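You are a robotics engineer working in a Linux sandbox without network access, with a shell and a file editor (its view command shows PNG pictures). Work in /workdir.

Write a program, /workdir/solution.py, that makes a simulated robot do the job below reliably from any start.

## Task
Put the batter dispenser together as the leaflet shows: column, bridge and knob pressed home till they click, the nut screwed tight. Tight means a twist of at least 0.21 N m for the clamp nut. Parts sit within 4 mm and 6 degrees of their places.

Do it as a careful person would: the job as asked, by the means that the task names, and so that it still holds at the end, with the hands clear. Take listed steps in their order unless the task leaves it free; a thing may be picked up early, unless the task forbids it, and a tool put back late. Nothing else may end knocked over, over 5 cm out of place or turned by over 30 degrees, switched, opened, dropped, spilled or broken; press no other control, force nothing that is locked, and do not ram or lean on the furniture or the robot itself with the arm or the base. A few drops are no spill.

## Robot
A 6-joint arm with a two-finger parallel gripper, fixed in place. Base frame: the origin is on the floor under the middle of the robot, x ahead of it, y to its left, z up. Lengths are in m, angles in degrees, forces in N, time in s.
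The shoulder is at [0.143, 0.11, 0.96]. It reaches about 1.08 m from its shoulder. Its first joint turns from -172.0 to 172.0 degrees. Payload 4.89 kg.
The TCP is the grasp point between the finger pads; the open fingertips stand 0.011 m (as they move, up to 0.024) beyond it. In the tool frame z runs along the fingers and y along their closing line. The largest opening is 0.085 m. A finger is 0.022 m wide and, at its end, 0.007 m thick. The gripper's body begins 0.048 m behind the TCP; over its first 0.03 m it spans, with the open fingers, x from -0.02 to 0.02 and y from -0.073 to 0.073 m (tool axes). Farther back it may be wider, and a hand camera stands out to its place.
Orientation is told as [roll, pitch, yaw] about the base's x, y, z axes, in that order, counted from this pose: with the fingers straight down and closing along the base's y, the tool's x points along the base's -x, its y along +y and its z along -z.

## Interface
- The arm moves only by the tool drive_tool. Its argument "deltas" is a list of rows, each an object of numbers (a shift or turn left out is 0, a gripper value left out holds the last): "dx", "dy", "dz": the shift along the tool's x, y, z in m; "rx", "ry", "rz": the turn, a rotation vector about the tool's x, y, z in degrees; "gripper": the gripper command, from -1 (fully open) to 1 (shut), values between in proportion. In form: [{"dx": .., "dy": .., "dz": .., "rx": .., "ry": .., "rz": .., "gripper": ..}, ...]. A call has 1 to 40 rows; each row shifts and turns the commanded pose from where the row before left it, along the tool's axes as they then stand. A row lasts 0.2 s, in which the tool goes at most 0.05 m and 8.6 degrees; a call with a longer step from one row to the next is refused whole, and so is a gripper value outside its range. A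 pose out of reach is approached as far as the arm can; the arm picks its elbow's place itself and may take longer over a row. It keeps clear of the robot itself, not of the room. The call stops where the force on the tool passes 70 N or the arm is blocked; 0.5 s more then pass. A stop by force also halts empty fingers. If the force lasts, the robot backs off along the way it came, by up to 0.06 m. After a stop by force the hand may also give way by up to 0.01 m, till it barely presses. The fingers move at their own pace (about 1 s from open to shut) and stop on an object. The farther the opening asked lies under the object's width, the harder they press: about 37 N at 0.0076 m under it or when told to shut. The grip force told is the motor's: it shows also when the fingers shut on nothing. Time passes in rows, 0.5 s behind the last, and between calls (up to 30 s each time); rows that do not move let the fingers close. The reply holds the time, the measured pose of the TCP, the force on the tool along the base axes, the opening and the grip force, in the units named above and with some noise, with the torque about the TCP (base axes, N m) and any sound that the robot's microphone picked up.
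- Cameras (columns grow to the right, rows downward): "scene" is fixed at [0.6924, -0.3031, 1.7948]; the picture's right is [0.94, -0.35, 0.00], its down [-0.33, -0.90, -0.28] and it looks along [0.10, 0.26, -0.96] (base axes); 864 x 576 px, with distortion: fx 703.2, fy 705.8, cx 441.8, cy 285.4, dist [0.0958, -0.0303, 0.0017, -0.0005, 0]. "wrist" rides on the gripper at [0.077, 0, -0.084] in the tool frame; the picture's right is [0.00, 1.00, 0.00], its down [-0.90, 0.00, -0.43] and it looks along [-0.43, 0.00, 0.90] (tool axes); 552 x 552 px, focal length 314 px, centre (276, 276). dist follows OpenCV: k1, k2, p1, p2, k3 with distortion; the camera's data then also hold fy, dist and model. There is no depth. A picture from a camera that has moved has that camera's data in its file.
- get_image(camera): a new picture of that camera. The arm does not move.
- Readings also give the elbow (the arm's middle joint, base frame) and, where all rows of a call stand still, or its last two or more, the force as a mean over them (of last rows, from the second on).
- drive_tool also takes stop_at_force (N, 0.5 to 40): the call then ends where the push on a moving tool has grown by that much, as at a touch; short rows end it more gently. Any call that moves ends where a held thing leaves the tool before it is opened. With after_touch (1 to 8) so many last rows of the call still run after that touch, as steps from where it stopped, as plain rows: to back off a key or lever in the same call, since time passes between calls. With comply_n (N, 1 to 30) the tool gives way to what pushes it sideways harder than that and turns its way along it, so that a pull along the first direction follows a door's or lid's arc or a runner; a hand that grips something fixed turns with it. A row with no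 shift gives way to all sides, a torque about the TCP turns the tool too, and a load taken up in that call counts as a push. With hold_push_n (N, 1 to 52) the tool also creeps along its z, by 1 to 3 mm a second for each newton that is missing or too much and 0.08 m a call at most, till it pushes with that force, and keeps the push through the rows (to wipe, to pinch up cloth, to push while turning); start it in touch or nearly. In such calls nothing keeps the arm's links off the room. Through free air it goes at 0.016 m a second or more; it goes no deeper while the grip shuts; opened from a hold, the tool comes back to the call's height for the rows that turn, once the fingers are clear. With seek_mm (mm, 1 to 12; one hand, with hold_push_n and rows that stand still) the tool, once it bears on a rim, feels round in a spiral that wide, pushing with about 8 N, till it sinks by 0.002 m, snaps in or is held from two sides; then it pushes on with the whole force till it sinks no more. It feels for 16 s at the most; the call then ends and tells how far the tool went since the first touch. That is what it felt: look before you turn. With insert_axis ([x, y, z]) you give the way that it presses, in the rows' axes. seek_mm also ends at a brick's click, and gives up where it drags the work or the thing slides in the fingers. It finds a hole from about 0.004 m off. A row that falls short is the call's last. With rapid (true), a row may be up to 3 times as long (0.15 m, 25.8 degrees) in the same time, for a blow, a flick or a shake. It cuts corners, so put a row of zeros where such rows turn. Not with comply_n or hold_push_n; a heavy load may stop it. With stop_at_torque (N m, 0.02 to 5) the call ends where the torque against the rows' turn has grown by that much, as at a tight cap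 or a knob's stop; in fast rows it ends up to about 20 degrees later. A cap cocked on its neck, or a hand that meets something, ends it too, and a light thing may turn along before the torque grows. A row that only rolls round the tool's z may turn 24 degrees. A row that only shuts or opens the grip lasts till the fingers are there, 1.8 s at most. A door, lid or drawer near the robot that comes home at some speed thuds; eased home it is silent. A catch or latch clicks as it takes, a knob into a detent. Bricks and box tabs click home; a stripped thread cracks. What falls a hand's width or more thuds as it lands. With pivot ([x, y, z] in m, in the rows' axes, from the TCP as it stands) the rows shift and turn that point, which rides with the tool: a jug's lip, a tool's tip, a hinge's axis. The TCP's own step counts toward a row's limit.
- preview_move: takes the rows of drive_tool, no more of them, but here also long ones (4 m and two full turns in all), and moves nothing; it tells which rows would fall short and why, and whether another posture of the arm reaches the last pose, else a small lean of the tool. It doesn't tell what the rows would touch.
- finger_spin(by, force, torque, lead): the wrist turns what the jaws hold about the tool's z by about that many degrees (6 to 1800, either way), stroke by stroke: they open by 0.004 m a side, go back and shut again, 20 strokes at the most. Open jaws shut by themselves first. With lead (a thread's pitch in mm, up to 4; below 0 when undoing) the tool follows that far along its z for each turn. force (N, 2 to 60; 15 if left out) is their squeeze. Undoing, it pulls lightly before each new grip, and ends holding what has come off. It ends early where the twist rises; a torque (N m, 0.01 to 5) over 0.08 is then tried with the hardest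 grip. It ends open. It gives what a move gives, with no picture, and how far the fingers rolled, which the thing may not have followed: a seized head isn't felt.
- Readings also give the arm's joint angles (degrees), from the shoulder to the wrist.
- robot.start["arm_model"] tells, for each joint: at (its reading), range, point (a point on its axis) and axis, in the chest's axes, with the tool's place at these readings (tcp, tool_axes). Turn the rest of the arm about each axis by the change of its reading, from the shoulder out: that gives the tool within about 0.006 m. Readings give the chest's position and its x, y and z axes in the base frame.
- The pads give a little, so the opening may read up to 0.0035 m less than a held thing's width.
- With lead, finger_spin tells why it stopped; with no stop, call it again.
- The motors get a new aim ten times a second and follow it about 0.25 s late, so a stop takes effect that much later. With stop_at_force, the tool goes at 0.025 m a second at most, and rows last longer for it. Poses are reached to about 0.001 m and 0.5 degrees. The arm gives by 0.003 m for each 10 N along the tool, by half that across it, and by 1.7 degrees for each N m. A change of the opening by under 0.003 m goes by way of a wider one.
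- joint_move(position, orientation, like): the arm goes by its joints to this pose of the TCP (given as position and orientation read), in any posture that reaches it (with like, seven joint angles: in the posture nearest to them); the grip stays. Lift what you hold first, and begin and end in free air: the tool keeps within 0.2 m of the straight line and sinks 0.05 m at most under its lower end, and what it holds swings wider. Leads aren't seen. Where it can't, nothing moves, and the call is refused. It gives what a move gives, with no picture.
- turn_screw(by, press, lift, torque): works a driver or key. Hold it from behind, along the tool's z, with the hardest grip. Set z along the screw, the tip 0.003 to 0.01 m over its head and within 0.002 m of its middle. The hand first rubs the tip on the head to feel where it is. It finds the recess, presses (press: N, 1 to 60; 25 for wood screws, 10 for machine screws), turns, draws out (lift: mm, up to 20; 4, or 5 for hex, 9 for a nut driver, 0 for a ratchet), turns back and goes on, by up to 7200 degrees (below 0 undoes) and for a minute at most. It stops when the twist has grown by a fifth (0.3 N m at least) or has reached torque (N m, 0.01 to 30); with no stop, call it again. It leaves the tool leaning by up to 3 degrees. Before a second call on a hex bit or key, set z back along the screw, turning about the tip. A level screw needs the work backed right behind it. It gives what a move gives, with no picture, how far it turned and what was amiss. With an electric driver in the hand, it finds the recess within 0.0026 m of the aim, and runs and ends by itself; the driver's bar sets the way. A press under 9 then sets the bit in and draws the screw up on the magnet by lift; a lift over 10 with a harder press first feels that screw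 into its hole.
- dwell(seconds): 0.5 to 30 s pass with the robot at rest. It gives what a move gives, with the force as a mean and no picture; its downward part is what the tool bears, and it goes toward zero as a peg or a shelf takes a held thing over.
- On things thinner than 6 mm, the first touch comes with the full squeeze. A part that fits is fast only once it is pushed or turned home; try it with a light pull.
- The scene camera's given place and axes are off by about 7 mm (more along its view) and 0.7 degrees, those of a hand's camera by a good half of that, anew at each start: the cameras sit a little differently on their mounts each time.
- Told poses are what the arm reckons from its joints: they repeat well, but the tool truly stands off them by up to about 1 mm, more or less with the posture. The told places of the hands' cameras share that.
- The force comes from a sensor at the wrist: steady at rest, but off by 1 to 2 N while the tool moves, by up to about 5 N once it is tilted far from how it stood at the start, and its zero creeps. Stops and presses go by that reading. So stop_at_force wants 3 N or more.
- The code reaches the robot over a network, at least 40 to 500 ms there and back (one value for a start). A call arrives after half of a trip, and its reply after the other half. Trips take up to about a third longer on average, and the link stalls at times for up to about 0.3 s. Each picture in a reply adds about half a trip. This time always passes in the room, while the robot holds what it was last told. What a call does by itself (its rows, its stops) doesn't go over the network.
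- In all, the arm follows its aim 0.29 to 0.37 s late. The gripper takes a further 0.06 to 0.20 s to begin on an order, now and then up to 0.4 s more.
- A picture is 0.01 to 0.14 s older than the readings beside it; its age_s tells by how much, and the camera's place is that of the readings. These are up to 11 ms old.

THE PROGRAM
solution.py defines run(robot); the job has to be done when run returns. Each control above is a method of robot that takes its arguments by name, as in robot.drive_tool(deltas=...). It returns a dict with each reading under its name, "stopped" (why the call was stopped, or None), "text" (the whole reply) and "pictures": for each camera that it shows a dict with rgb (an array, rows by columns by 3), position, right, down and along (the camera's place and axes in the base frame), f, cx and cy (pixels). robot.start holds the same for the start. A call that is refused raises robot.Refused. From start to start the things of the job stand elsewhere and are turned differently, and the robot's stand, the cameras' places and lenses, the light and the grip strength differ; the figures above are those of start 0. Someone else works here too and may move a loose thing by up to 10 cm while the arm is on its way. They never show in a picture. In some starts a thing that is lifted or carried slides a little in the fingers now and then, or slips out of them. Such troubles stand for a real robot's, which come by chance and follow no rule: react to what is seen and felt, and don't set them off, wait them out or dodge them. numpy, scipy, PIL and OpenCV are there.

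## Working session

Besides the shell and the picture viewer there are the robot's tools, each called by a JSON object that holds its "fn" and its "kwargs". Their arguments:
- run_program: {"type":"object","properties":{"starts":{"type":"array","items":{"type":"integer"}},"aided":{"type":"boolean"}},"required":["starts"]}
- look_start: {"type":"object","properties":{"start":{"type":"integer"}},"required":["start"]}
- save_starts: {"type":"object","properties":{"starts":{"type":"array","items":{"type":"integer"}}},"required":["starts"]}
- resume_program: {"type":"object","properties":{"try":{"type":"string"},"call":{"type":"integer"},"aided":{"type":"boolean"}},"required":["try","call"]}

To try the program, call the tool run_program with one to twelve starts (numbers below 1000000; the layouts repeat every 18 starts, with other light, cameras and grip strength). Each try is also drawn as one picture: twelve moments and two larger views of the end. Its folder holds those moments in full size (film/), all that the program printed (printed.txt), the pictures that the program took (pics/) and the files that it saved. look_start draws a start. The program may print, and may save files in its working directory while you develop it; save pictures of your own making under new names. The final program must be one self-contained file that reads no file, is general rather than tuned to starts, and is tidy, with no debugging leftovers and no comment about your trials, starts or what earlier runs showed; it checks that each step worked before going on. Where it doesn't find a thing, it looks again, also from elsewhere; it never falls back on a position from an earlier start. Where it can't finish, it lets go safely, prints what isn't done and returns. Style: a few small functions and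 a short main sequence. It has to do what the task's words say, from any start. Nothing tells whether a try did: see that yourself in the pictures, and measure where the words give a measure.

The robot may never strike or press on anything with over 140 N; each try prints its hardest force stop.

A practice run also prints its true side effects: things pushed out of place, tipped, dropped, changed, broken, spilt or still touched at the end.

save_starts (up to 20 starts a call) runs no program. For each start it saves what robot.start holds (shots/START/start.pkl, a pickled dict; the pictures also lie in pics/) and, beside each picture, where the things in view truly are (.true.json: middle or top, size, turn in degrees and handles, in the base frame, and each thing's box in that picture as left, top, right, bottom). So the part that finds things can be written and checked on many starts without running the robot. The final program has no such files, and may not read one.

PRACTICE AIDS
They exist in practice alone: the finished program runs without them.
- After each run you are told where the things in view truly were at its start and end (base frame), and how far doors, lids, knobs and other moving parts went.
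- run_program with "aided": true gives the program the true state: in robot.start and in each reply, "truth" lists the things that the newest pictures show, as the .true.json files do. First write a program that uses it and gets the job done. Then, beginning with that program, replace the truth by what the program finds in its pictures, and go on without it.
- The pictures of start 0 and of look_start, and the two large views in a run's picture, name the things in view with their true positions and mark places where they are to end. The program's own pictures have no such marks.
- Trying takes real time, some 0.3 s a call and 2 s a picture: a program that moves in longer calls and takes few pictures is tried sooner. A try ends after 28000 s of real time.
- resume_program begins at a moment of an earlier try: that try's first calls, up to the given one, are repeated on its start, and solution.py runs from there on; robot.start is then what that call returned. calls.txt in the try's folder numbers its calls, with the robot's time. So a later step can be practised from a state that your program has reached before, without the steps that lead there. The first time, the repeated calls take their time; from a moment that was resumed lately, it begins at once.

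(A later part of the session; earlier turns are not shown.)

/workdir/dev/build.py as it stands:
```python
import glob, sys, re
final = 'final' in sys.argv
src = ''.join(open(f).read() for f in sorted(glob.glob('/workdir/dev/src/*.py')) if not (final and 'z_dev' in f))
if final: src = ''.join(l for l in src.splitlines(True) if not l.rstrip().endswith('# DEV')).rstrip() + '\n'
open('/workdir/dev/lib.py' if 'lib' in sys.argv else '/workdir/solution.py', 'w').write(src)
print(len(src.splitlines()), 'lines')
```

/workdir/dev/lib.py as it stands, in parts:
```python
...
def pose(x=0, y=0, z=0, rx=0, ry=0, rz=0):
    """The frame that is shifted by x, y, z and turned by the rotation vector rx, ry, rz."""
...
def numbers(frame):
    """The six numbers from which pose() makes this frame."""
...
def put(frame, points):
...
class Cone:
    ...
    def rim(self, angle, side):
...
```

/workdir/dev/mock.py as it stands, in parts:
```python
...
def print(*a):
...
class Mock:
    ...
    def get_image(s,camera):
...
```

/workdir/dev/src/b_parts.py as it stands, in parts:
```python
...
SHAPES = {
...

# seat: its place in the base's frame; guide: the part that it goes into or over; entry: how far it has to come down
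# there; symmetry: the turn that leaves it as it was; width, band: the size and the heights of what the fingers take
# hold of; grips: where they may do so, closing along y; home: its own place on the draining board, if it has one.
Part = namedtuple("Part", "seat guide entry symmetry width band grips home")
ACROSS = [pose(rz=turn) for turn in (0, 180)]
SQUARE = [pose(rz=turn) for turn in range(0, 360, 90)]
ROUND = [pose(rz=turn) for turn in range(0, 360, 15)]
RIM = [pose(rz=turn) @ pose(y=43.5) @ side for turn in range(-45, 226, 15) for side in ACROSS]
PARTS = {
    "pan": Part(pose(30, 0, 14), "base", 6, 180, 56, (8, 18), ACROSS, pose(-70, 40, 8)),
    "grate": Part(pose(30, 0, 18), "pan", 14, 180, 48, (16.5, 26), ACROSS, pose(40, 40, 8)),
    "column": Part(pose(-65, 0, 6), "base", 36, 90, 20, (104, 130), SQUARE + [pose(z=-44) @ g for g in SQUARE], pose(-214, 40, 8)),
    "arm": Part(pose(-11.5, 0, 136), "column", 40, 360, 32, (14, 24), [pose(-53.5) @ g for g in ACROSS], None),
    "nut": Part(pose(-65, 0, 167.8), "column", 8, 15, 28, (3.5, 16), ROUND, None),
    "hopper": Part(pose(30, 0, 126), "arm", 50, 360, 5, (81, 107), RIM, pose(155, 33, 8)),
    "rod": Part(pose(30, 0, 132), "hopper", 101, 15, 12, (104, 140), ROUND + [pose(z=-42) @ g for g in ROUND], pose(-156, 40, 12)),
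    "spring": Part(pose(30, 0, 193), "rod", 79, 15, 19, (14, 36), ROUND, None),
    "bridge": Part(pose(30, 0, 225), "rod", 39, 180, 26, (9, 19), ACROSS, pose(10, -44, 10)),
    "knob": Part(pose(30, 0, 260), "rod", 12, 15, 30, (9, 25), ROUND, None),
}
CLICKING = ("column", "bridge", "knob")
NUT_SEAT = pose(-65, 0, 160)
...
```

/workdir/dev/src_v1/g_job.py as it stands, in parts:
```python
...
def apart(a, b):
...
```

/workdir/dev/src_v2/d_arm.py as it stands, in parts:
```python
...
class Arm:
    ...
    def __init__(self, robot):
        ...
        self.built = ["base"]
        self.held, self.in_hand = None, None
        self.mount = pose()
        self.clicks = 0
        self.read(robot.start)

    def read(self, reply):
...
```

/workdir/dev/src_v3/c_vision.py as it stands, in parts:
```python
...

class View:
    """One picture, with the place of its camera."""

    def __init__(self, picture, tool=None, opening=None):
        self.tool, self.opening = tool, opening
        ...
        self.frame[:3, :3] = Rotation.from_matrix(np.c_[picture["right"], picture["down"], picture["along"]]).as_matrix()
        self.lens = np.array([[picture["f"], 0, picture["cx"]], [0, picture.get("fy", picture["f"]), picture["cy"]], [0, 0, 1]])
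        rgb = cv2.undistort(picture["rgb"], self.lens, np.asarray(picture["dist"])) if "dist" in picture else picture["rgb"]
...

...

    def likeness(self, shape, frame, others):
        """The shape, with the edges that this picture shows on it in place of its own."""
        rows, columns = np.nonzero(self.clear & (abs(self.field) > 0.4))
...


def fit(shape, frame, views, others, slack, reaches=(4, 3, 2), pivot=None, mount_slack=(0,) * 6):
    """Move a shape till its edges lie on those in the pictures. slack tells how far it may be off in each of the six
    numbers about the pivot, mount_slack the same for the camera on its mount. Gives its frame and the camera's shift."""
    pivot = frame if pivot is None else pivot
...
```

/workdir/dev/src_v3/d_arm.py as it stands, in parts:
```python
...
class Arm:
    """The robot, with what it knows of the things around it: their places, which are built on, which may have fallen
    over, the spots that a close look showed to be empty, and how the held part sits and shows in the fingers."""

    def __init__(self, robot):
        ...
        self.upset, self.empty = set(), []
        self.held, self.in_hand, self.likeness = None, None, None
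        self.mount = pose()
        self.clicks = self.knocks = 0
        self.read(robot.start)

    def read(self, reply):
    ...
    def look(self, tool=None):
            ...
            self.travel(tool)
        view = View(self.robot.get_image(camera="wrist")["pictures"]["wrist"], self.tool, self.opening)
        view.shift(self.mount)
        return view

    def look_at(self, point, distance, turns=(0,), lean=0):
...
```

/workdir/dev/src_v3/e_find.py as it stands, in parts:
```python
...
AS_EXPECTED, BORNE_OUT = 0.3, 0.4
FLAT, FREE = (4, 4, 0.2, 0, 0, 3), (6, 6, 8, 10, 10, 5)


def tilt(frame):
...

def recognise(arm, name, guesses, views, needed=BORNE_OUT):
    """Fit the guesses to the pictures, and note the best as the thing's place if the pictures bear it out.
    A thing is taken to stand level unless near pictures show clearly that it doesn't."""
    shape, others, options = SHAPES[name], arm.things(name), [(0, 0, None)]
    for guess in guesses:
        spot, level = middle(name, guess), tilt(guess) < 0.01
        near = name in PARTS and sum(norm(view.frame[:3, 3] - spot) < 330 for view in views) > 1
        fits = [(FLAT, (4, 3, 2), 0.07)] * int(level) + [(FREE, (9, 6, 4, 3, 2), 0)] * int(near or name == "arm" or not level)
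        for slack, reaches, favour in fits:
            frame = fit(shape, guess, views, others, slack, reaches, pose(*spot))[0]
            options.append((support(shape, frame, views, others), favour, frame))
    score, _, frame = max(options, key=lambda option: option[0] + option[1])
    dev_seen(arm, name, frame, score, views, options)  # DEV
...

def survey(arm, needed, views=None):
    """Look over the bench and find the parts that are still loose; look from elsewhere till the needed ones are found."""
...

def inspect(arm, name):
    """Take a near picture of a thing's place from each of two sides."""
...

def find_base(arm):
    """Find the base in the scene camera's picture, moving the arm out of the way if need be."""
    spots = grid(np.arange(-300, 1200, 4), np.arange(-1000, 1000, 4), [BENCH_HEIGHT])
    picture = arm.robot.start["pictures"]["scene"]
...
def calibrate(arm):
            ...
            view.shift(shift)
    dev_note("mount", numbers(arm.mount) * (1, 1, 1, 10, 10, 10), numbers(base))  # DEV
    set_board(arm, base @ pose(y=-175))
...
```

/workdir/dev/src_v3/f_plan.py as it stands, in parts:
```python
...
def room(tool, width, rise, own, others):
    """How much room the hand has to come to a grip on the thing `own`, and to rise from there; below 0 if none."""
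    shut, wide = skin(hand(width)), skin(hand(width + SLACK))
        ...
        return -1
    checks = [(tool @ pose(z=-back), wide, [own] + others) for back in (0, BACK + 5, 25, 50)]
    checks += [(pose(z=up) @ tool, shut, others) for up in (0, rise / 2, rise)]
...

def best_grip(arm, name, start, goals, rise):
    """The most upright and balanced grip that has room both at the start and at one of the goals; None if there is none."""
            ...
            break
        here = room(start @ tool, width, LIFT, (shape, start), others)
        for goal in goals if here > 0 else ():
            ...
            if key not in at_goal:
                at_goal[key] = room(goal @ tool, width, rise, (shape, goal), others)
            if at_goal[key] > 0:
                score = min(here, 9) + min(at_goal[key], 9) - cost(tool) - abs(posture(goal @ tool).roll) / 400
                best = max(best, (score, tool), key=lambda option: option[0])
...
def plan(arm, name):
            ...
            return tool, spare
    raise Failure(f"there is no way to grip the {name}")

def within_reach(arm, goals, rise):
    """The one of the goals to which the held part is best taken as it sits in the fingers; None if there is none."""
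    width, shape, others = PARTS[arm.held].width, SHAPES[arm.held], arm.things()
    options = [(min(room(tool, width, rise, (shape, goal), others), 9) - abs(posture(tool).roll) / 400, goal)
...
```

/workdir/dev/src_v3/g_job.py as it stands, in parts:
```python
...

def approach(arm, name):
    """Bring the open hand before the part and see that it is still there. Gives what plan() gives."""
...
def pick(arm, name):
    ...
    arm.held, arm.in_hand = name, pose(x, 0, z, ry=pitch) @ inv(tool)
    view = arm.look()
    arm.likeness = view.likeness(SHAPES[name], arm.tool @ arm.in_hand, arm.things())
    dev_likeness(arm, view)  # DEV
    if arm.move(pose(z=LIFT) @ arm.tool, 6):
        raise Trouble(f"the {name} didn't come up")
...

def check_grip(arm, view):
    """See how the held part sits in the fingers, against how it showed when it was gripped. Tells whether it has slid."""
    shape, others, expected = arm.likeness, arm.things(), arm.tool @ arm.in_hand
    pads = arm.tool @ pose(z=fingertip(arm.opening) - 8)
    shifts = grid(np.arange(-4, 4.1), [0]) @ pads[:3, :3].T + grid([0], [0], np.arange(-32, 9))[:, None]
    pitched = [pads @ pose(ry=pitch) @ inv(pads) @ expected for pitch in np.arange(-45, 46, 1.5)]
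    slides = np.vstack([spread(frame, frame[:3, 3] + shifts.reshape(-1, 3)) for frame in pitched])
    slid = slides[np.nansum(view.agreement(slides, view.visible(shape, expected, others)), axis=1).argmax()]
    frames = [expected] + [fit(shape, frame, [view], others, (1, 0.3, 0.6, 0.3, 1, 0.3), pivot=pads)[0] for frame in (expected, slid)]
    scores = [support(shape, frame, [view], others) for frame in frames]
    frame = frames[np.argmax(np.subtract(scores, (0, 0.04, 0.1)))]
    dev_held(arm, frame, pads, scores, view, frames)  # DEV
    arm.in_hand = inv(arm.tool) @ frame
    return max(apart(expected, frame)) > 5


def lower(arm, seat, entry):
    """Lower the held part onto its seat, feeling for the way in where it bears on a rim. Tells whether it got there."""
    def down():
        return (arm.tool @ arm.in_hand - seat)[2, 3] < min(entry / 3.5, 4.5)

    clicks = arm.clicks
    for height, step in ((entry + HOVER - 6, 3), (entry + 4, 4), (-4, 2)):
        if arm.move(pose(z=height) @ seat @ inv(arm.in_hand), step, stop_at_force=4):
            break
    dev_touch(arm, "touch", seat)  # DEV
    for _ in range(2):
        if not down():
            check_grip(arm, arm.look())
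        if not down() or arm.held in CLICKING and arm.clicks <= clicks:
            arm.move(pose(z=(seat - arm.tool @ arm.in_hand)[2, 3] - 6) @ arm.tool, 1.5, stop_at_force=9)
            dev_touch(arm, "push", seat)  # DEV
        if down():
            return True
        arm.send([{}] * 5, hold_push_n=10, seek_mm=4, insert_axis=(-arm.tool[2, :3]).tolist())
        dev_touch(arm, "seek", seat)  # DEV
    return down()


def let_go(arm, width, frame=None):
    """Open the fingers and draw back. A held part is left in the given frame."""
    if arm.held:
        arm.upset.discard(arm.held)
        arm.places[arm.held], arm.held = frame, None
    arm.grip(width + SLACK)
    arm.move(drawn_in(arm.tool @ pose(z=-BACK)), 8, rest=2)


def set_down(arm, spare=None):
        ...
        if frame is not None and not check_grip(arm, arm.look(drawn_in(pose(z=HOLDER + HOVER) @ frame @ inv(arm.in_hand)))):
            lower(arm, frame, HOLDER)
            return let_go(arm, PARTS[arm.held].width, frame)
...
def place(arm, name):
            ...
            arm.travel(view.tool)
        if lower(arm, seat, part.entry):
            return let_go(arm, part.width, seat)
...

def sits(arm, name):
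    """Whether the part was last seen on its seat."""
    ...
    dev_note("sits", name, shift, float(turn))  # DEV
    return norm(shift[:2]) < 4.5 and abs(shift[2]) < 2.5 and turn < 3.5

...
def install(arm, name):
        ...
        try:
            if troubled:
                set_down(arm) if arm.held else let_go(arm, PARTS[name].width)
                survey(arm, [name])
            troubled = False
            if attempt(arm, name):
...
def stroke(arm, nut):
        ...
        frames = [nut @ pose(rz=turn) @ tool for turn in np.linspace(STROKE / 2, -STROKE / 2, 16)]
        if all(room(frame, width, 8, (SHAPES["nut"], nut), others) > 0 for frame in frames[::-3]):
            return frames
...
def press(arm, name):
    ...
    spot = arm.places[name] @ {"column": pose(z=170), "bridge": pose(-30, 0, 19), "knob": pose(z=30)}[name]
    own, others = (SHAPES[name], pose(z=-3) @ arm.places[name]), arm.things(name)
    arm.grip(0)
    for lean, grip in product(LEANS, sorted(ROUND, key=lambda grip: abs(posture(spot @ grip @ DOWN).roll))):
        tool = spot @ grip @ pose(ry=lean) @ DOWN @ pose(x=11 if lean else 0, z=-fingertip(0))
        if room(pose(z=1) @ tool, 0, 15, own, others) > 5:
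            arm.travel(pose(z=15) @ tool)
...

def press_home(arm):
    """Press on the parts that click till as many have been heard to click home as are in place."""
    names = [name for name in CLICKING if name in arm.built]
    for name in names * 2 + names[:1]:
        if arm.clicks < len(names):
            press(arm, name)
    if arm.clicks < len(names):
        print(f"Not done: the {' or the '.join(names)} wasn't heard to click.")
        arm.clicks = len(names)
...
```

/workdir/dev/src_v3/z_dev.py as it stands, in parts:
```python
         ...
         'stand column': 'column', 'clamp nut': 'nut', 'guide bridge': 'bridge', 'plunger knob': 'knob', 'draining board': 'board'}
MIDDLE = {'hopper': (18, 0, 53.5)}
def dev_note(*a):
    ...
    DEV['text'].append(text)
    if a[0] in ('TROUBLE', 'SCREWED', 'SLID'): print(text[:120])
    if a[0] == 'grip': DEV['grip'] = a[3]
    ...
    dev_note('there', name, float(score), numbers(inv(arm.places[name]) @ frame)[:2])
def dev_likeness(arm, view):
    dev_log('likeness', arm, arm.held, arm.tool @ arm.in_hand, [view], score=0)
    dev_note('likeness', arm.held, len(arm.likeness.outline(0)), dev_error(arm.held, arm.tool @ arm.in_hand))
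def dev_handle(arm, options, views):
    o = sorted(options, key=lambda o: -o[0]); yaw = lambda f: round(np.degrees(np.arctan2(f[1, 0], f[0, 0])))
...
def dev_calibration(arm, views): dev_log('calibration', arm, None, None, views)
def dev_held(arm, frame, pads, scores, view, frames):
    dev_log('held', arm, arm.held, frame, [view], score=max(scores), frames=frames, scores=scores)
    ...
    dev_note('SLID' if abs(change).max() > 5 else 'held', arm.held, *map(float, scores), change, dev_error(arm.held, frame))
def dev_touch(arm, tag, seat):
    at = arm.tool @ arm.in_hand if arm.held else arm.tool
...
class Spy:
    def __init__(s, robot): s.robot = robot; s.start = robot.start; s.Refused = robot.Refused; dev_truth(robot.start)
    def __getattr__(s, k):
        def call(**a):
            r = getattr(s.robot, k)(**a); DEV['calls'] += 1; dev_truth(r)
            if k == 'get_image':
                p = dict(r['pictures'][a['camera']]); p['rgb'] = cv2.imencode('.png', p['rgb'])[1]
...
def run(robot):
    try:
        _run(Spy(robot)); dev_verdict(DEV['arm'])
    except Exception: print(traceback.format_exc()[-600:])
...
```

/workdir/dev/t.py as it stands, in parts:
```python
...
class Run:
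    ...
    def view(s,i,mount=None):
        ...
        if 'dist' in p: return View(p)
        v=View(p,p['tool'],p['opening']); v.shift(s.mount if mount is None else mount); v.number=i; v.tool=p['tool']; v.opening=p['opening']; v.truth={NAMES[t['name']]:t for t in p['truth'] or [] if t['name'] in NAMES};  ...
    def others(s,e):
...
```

```bash
cd /workdir && python - <<'E'
def sub(f,a,b,n=1):
    p='dev/src/'+f; s=open(p).read(); assert s.count(a)>=1,(f,a); open(p,'w').write(s.replace(a,b) if n==0 else s.replace(a,b,n))
def between(f,a,b,new):
    p='dev/src/'+f; s=open(p).read(); i=s.index(a); j=s.index(b,i) if b else len(s); open(p,'w').write(s[:i]+new+s[j:])
# parts
between('b_parts.py','# seat: its place','ACROSS =','''# seat: its place in the base's frame; guide: the part that it goes into or over; entry: how far it has to come down
# there; play: how far over its seat it may be let go; symmetry: the turn that leaves it as it was; skew: how far it may
# sit turned; width, band: the size and the heights of what the fingers take hold of; grips: where they may do so,
# closing along y; home: its own place on the draining board, if it has one.
Part = namedtuple("Part", "seat guide entry play symmetry skew width band grips home")
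''')
between('b_parts.py','PARTS = {','CLICKING =','''PARTS = {
    "pan": Part(pose(30, 0, 14), "base", 6, 2, 180, 2.3, 56, (8, 18), ACROSS, pose(-70, 40, 8)),
    "grate": Part(pose(30, 0, 18), "pan", 14, 5, 180, 4.5, 48, (16.5, 26), ACROSS, pose(40, 40, 8)),
    "column": Part(pose(-65, 0, 6), "base", 36, 4, 90, 8, 20, (104, 130), SQUARE + [pose(z=-44) @ g for g in SQUARE], pose(-214, 40, 8)),
    "arm": Part(pose(-11.5, 0, 136), "column", 40, 5, 360, 3.5, 32, (14, 24), [pose(-53.5) @ g for g in ACROSS], None),
    "nut": Part(pose(-65, 0, 167.8), "column", 8, 3.5, 15, 5, 28, (3.5, 16), ROUND, None),
    "hopper": Part(pose(30, 0, 126), "arm", 50, 12, 360, 2.3, 5, (81, 107), RIM, pose(155, 33, 8)),
    "rod": Part(pose(30, 0, 132), "hopper", 101, 10, 15, 5, 12, (104, 140), ROUND + [pose(z=-42) @ g for g in ROUND], pose(-156, 40, 12)),
    "spring": Part(pose(30, 0, 193), "rod", 79, 25, 15, 15, 19, (14, 36), ROUND, None),
    "bridge": Part(pose(30, 0, 225), "rod", 39, 4, 180, 3.5, 26, (9, 19), ACROSS, pose(10, -44, 10)),
    "knob": Part(pose(30, 0, 260), "rod", 12, 4, 15, 15, 30, (9, 25), ROUND, None),
}
''')
# vision
between('c_vision.py','    def __init__(self, picture','        self.lens =','''    def __init__(self, picture, tool=None, mount=None, opening=None):
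        self.tool, self.opening = tool, opening
        self.frame = told_place(picture) if tool is None else tool @ mount
''')
sub('c_vision.py','''class View:
    """One picture, with the place of its camera."""
''','''def told_place(picture):
    frame = pose(*np.multiply(picture["position"], 1000))
    frame[:3, :3] = Rotation.from_matrix(np.c_[picture["right"], picture["down"], picture["along"]]).as_matrix()
    return frame


class View:
    """One picture. The hand camera's place is reckoned from the tool's, so that eye and fingers share their errors."""
''')
between('c_vision.py','\n    def likeness','\n\ndef fit(','')
# arm
sub('d_arm.py','''and how the held part sits and shows in the fingers."""''','''and how the held part sits in the fingers."""''')
sub('d_arm.py','''        self.held, self.in_hand, self.likeness = None, None, None
        self.mount = pose()
        self.clicks = self.knocks = 0
        self.read(robot.start)
''','''        self.held, self.in_hand = None, None
        self.clicks = self.knocks = 0
        self.read(robot.start)
        self.mount = inv(self.tool) @ told_place(robot.start["pictures"]["wrist"])
''')
sub('d_arm.py','''        view = View(self.robot.get_image(camera="wrist")["pictures"]["wrist"], self.tool, self.opening)
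        view.shift(self.mount)
        return view
''','''        return View(self.robot.get_image(camera="wrist")["pictures"]["wrist"], self.tool, self.mount, self.opening)
''')
# find
between('e_find.py','def recognise','    score, _, frame = max','''def recognise(arm, name, guesses, views, needed=BORNE_OUT):
    """Fit the guesses to the pictures, and note the best as the thing's place if the pictures bear it out.
    A thing is taken to lie as guessed, but for shift and turn, unless near pictures show clearly that it doesn't."""
    shape, others, options = SHAPES[name], arm.things(name), [(0, 0, None)]
    for guess in guesses:
        spot = middle(name, guess)
        near = name in PARTS and all(norm(view.frame[:3, 3] - spot) < 400 for view in views) and len(views) == 2
        fits = [(FLAT, (4, 3, 2), 0.03 if name in LEANING else 0.15), (FREE, (9, 6, 4, 3, 2), 0)]
        for slack, reaches, favour in fits[:1 + (near or name == "arm")]:
            frame = fit(shape, guess, views, others, slack, reaches, pose(*spot))[0]
            options.append((support(shape, frame, views, others), favour, frame))
''')
sub('e_find.py','''FLAT, FREE = (4, 4, 0.2, 0, 0, 3), (6, 6, 8, 10, 10, 5)
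''','''FLAT, FREE = (4, 4, 0.2, 0, 0, 3), (6, 6, 8, 10, 10, 5)
LEANING = ("pan", "arm", "rod")
''')
between('e_find.py','def survey','def inspect','''def overview(arm, turn=0, aside=0):
    """Pictures from high over the base and along the draining board."""
    spots = put(arm.places["board"], np.array([(0, 175, 70), (-260, aside, 0), (0, aside - 30, 0), (250, aside - 40, 0)]))
    return [view for spot in spots for view in arm.look_at(spot, 230, [turn])]


def survey(arm, needed, views=None):
    """Look over the bench and find the parts that are still loose; look from elsewhere till the needed ones are found."""
    names = sorted(set(PARTS) - set(arm.built), key=lambda name: (name not in arm.places or name in arm.upset, name))
    for turn, aside in ((0, 0), (80, 120), (-80, -50), (0, 220)):
        views = views or overview(arm, turn, aside)
        dev_survey(arm, views)  # DEV
        names = [name for name in names if not search(arm, name, views)]
        if not set(names) & set(needed):
            return
        views = None
        arm.upset.update(names)
    raise Failure(f"the {' and the '.join(names)} can't be found")


''')
between('e_find.py','    dev_note("mount"',None,'''    dev_note("mount", numbers(base))  # DEV
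    set_board(arm, base @ pose(y=-175))
    if not recognise(arm, "base", [base], views):
        raise Failure("the hand camera doesn't show the base")
    return views


def find_parts(arm):
    """Find the base, the draining board before it, and all the parts."""
    find_base(arm)
    views = calibrate(arm) + overview(arm)
    if not any(confirm(arm, "board", views[-4:], radius) for radius in (9, 45)):
        raise Failure("the draining board can't be found")
    set_board(arm, arm.places["board"])
    survey(arm, PARTS, views)


''')
# plan
sub('f_plan.py','''    """How much room the hand has to come to a grip on the thing `own`, and to rise from there; below 0 if none."""''','''    """How much room the hand has to come to a grip on the things `own`, and to rise from there; below 0 if none."""''')
sub('f_plan.py','wide, [own] + others)','wide, own + others)')
sub('f_plan.py','LIFT, (shape, start), others','LIFT, [(shape, start)], others')
sub('f_plan.py','rise, (shape, goal), others)\n            if','rise, [(shape, goal)], others)\n            if')
sub('f_plan.py','''- cost(tool) - abs(posture(goal @ tool).roll) / 400''','''- cost(tool) - effort(start @ tool, goal @ tool)''')
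sub('f_plan.py','''def best_grip(''','''def effort(tool, goal):
    """A small cost for turning the tool far, and for taking the last joint far from its middle."""
    return apart(tool, goal)[1] / 250 + abs(posture(goal).roll) / 400


def best_grip(''')
between('f_plan.py','    width, shape, others = PARTS[arm.held]',None,'''    options = [(min(room(tool, PARTS[arm.held].width, rise, [], arm.things()), 9), effort(arm.tool, tool), goal)
               for goal in goals for tool in [goal @ inv(arm.in_hand)]]
    return max((option for option in options if option[0] > 0), key=lambda option: option[0] - option[1], default=[None])[-1]


''')
sub('f_plan.py','''    raise Failure(f"there is no way to grip the {name}")''','''    arm.empty.append(middle(name, arm.places.pop(name)))
    raise Trouble(f"there is no way to grip the {name} where it was seen")''')
# job
sub('g_job.py','''    view = arm.look()
    arm.likeness = view.likeness(SHAPES[name], arm.tool @ arm.in_hand, arm.things())
    dev_likeness(arm, view)  # DEV
''','')
between('g_job.py','def check_grip','def let_go','''def check_grip(arm, view):
    """See how the held part sits in the fingers. Tells whether it has slid there."""
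    dev_held(arm, view)  # DEV
    if arm.held in GLINTING:
        return False
    shape, others, expected = SHAPES[arm.held], arm.things(), arm.tool @ arm.in_hand
    pads = arm.tool @ pose(z=fingertip(arm.opening) - 8)
    shifts = grid(np.arange(-3, 3.1), [0]) @ pads[:3, :3].T + grid([0], [0], np.arange(-28, 9))[:, None]
    pitched = [pads @ pose(ry=pitch) @ inv(pads) @ expected for pitch in np.arange(-45, 46, 1.5)]
    slides = np.vstack([spread(frame, frame[:3, 3] + shifts.reshape(-1, 3)) for frame in pitched])
    slid = slides[np.nansum(view.agreement(slides, view.visible(shape, expected, others)[::2]), axis=1).argmax()]
    settled = fit(shape, expected, [view], others, (0.2, 0.4, 0.4, 0.4, 1, 2 if arm.held == "hopper" else 0.2), (6, 4, 3, 2), pads)[0]
    slid = fit(shape, slid, [view], others, (0.7, 0.5, 0.7, 0.3, 1, 0.3), pivot=pads)[0]
    frames = [expected, settled, slid]
    scores = [support(shape, frame, [view], others) for frame in frames]
    frame = frames[np.argmax(np.subtract(scores, (0, 0, 0.05 if arm.held == "arm" else 0.16)))]
    dev_slid(arm, frame, pads, scores)  # DEV
    arm.in_hand = inv(arm.tool) @ frame
    return max(apart(expected, frame)) > 5


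def lower(arm, seat, entry, play):
    """Lower the held part onto its seat, feeling for the way in where it bears on a rim. Tells whether it got there."""
    def down():
        return arm.clicks > clicks and arm.held in CLICKING or (arm.tool @ arm.in_hand - seat)[2, 3] < play

    clicks = arm.clicks
    for height, step in ((entry + HOVER - 6, 3), (entry + 4, 4), (-4, 2)):
        if arm.move(pose(z=height) @ seat @ inv(arm.in_hand), step, stop_at_force=4):
            break
    dev_touch(arm, "touch", seat)  # DEV
    for _ in range(2):
        if not down() or arm.held in CLICKING and arm.clicks <= clicks:
            arm.move(pose(z=(seat - arm.tool @ arm.in_hand)[2, 3] - 6) @ arm.tool, 1.5, stop_at_force=9)
            dev_touch(arm, "push", seat)  # DEV
        if down():
            return True
        arm.send([{}] * 5, hold_push_n=10, seek_mm=4, insert_axis=(-arm.tool[2, :3]).tolist())
        dev_touch(arm, "seek", seat)  # DEV
    return down()


''')
sub('g_job.py','lower(arm, frame, HOLDER)','lower(arm, frame, HOLDER, 4 if arm.held == "rod" else 30)')
between('g_job.py','        if lower(arm, seat, part.entry):','def sits','''        if lower(arm, seat, part.entry, part.play):
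            dev_bottom(arm)  # DEV
            return let_go(arm, part.width, seat)
        arm.move(pose(z=part.entry + HOVER + (seat - arm.tool @ arm.in_hand)[2, 3]) @ arm.tool, 4)
        break
    raise Trouble(f"the {name} doesn't go onto its seat")


''')
sub('g_job.py','abs(shift[2]) < 2.5 and turn < 3.5','-5 < shift[2] < 2.5 and turn < PARTS[name].skew')
sub('g_job.py','''            if troubled:
                set_down(arm) if arm.held else let_go(arm, PARTS[name].width)
                survey(arm, [name])
''','''            if arm.held:
                set_down(arm)
            elif troubled:
                let_go(arm, PARTS[name].width)
                survey(arm, [name])
''')
sub('g_job.py','(SHAPES["nut"], nut), others)','[(SHAPES["nut"], nut)], others)')
sub('g_job.py','''    own, others = (SHAPES[name], pose(z=-3) @ arm.places[name]), arm.things(name)
''','')
sub('g_job.py','room(pose(z=1) @ tool, 0, 15, own, others) > 5','room(pose(z=4) @ tool, 0, 12, [], arm.things()) > 5')
sub('g_job.py','''    if arm.clicks < len(names):
        print(f"Not done: the {' or the '.join(names)} wasn't heard to click.")
        arm.clicks = len(names)
''','')
sub('g_job.py','''        find_base(arm)
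        survey(arm, PARTS, calibrate(arm))
''','''        find_parts(arm)
''')
sub('g_job.py','''            press_home(arm)
    except''','''            press_home(arm)
        if arm.clicks < len(CLICKING):
            raise Failure("the column, the bridge and the knob weren't all heard to click home")
    except''')
sub('g_job.py','''def approach(''','''# The highlights on these parts shift too much for one picture to tell how they sit in the fingers.
GLINTING = ("pan", "grate", "spring")


def approach(''')
# dev
between('z_dev.py','def dev_likeness','def dev_handle','''def dev_bottom(arm):
    if arm.held == 'spring': still_there(arm, 'rod', arm.look())
''')
between('z_dev.py','def dev_held','def dev_touch','''def dev_held(arm, view):
    dev_log('held', arm, arm.held, arm.tool @ arm.in_hand, [view], score=0)
    if arm.held in GLINTING: dev_note('held', arm.held, dev_error(arm.held, arm.tool @ arm.in_hand))
def dev_slid(arm, frame, pads, scores):
    DEV['log'][-1].update(frame=frame, score=max(scores))
    change = numbers(inv(pads) @ frame @ inv(arm.tool @ arm.in_hand) @ pads)
    dev_note('SLID' if abs(change).max() > 5 else 'held', arm.held, *map(float, scores), change, dev_error(arm.held, frame))
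''')
sub('z_dev.py','''            r = getattr(s.robot, k)(**a); DEV['calls'] += 1; dev_truth(r)
''','''            arm = DEV['arm']
            if k == 'drive_tool' and arm.held in DEV['drop'] and len(a) == 1 and len(a['deltas']) > 9 and a['deltas'][-1] == {}:
                DEV['drop'].remove(arm.held); n = int(DEV['rng'].integers(3, min(len(a['deltas']) - 2, 26)))
                r = s.robot.drive_tool(deltas=a['deltas'][:n] + [dict(a['deltas'][n], gripper=1 - 2 * (arm.opening + 7) / 85), a['deltas'][n + 1]])
                dev_note('DROPPED', arm.held, np.array(r['position']) * 1000, r.get('heard')); a = dict(deltas=[{'gripper': 1}])
            r = getattr(s.robot, k)(**a); DEV['calls'] += 1; dev_truth(r)
''')
sub('z_dev.py','''s.Refused = robot.Refused; dev_truth(robot.start)
''','''s.Refused = robot.Refused; dev_truth(robot.start)
    def seed(s):
        DEV['rng'] = np.random.default_rng(int(s.start['pictures']['wrist']['rgb'].sum())); DEV['drop'] = list(DEV['rng'].choice(DROP_FROM, DROP_COUNT, replace=False))
        return s
''')
sub('z_dev.py','_run(Spy(robot))','_run(Spy(robot).seed())')
sub('z_dev.py','''MIDDLE = {''','''DROP_FROM, DROP_COUNT = list(PARTS), 0
MIDDLE = {''')
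sub('z_dev.py',"('TROUBLE', 'SCREWED', 'SLID')","('SCREWED', 'SLID', 'DROPPED')")
p='dev/t.py'; s=open(p).read()
s=s.replace("v=View(p,p['tool'],p['opening']); v.shift(s.mount if mount is None else mount);","m=s.mount if mount is None else mount; v=View(p,p['tool'],m if m[0,3]>50 else inv(p['tool'])@told_place(p)@m,p['opening']);")
open(p,'w').write(s)
E
sed -n 1,60p dev/mock.py | cut -c1-220
```

```text
"""python dev/mock.py LAYOUT [drop:name:rx,ry,rz:u,v] [slide:name:mm] [skip:name]  -- kinematic stand-in for logic tests"""
import sys, os; sys.path.insert(0,'/workdir/dev')
from t import *
import lib
COL=dict(bench=(120,120,122),board=(190,185,170),base=(120,175,150),arm=(165,50,45),knob=(160,30,30),pan=(170,170,172),grate=(50,50,52),column=(150,150,150),nut=(185,185,185),hopper=(135,135,135),rod=(160,158,155),spring
INV={v:k for k,v in NAMES.items()}
def render(cam,things,rng):
    f,c=314,276; u,v=np.meshgrid(np.arange(552.),np.arange(552.))
    d=(unit(np.stack([(u-c)/f,(v-c)/f,np.ones_like(u)],-1))@cam[:3,:3].T).astype(np.float32); o=cam[:3,3]
    depth=np.where(d[...,2]<-1e-3,(740-o[2])/np.minimum(d[...,2],-1e-3),1e5); img=np.tile(np.array(COL['bench'],np.float32),(552,552,1))
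    L=unit(np.array([.5,.25,.83]))
    for name,shape,fr in things:
        lo=put(inv(fr),o); ld=d@fr[:3,:3]
        with np.errstate(all='ignore'): a,b=(shape.low-lo)/ld,(shape.high-lo)/ld
        t0,t1=np.maximum(np.minimum(a,b).max(-1),5),np.maximum(a,b).min(-1); m=(t0<t1)&(t0<depth)
        idx=np.nonzero(m); t=t0[m]; e=t1[m]; dd=ld[m]; act=np.arange(len(t)); hit=np.zeros(len(t),bool)
        for _ in range(70):
            if not len(act): break
            s=shape.distance(lo+t[act,None]*dd[act]); h=s<0.04; hit[act[h]]=True; t[act]+=np.where(h,0,np.maximum(s,.08)); act=act[~h&(t[act]<e[act])]
        hit&=t<depth[idx]; p=lo+t[hit,None]*dd[hit]
        n=unit(np.stack([shape.distance(p+k*.1)-shape.distance(p-k*.1) for k in np.eye(3)],-1))@fr[:3,:3].T
        ii=(idx[0][hit],idx[1][hit]); depth[ii]=t[hit]; img[ii]=np.array(COL[name])*(0.62+0.45*(n@L)+(0 if name in('hand','board') else 0.006*np.minimum(p[:,2],30)-.12))[:,None]
    return np.clip(cv2.GaussianBlur(img,(0,0),.7)+rng.normal(0,1.5,img.shape),0,255).astype(np.uint8)
_said={}
def print(*a):
    k=str(a[:2])[:24]; _said[k]=_said.get(k,0)+1
    if _said[k]<3: __builtins__.print(*[round(x,1) if isinstance(x,float) else x for x in a],flush=True)
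class Mock:
    Refused=Exception
    def __init__(s,n,events):
        s.start=pickle.load(open(f'/workdir/shots/{n}/start.pkl','rb')); s.rng=np.random.default_rng(n); s.events=events
        T={NAMES[t['name']]:t for f in ('scene','wrist') for t in json.load(open(f'/workdir/shots/{n}/pics/000_{f}.true.json'))['things'] if t['name'] in NAMES}
        B=s.B=pose(*np.array(T['grate']['centre'][:2])*1000,740,0,0,-45)@pose(-40,-40); s.P={'board':B,'base':B@pose(0,175)}
        for i,(k,p) in enumerate(PARTS.items()):
            if p.home is not None: s.P[k]=B@p.home
            elif k in T:
                t=T[k]; s.P[k]=pose(*np.array(t['centre'])*1000,0,0,t['yaw'])@pose(z=-t['size'][2]*500)
                if k=='arm' and t['tilt']>3: s.P[k][2,3]=759
            else: s.P[k]=B@pose(20*i-60,-115)
        s.tool=Arm(s).tool; s.open=85; s.held=None; s.clock=0; s.turned=0; s.heard=[]; s.torque=0; s.snapped=set(); s.rows=0
    def seat(s,k): return s.P['base']@PARTS[k].seat
    def reply(s,stopped=None):
        h,s.heard=', '.join(s.heard),[]
        return dict(position=s.tool[:3,3]/1000,orientation=Rotation.from_matrix(s.tool[:3,:3]@DOWN[:3,:3].T).as_euler('xyz',degrees=True),opening=s.open/1000,grip_force=40,wrist_force=[0,0,0],moment=[0,0,s.torque],stoppe
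    def others(s): return [(SHAPES[k],f) for k,f in s.P.items() if k!=s.held]+[(SHAPES['bench'],s.B)]
    def jaws(s,w):
        if s.held and w>s.open: 
            if s.held=='nut' and s.on: s.torque=0
            elif apart(s.seat(s.held),s.P[s.held])[0]>1.5: print('  mock: released',s.held,'off seat',numbers(inv(s.seat(s.held))@s.P[s.held]),'low',put(s.P[s.held],skin(SHAPES[s.held]))[:,2].min())
            s.held=None
        if w<s.open and not s.held:
            tip=fingertip(w); pts=grid(np.arange(-10,11,2.),np.arange(-s.open/2,s.open/2,.25),np.arange(fingertip(s.open)-36,fingertip(s.open),2))
            for k in list(PARTS)[::-1]:
                y=pts[distances([(SHAPES[k],s.P[k])],put(s.tool,pts),1)<0,1]
                if len(y) and np.ptp(y)+.25>w:
                    s.open=np.ptp(y)+.25+(1.2 if k=='hopper' else 0); s.held=k; s.rows=0; s.on=k=='nut' and apart(s.seat(k),s.P[k])[0]<9
                    if not s.on: s.P[k]=s.tool@pose(y=-(y.max()+y.min())/2)@inv(s.tool)@s.P[k]
                    s.rel=inv(s.tool)@s.P[k]; return
        if not s.held: s.open=w
    def drive_tool(s,deltas,stop_at_force=None,stop_at_torque=None,seek_mm=None,**o):
```

```bash
cd /workdir && wc -l dev/src/*.py && python dev/build.py lib
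```

```text
  136 dev/src/a_geometry.py
   91 dev/src/b_parts.py
  186 dev/src/c_vision.py
  156 dev/src/d_arm.py
  211 dev/src/e_find.py
  121 dev/src/f_plan.py
  290 dev/src/g_job.py
  108 dev/src/z_dev.py
 1299 total
1299 lines
```

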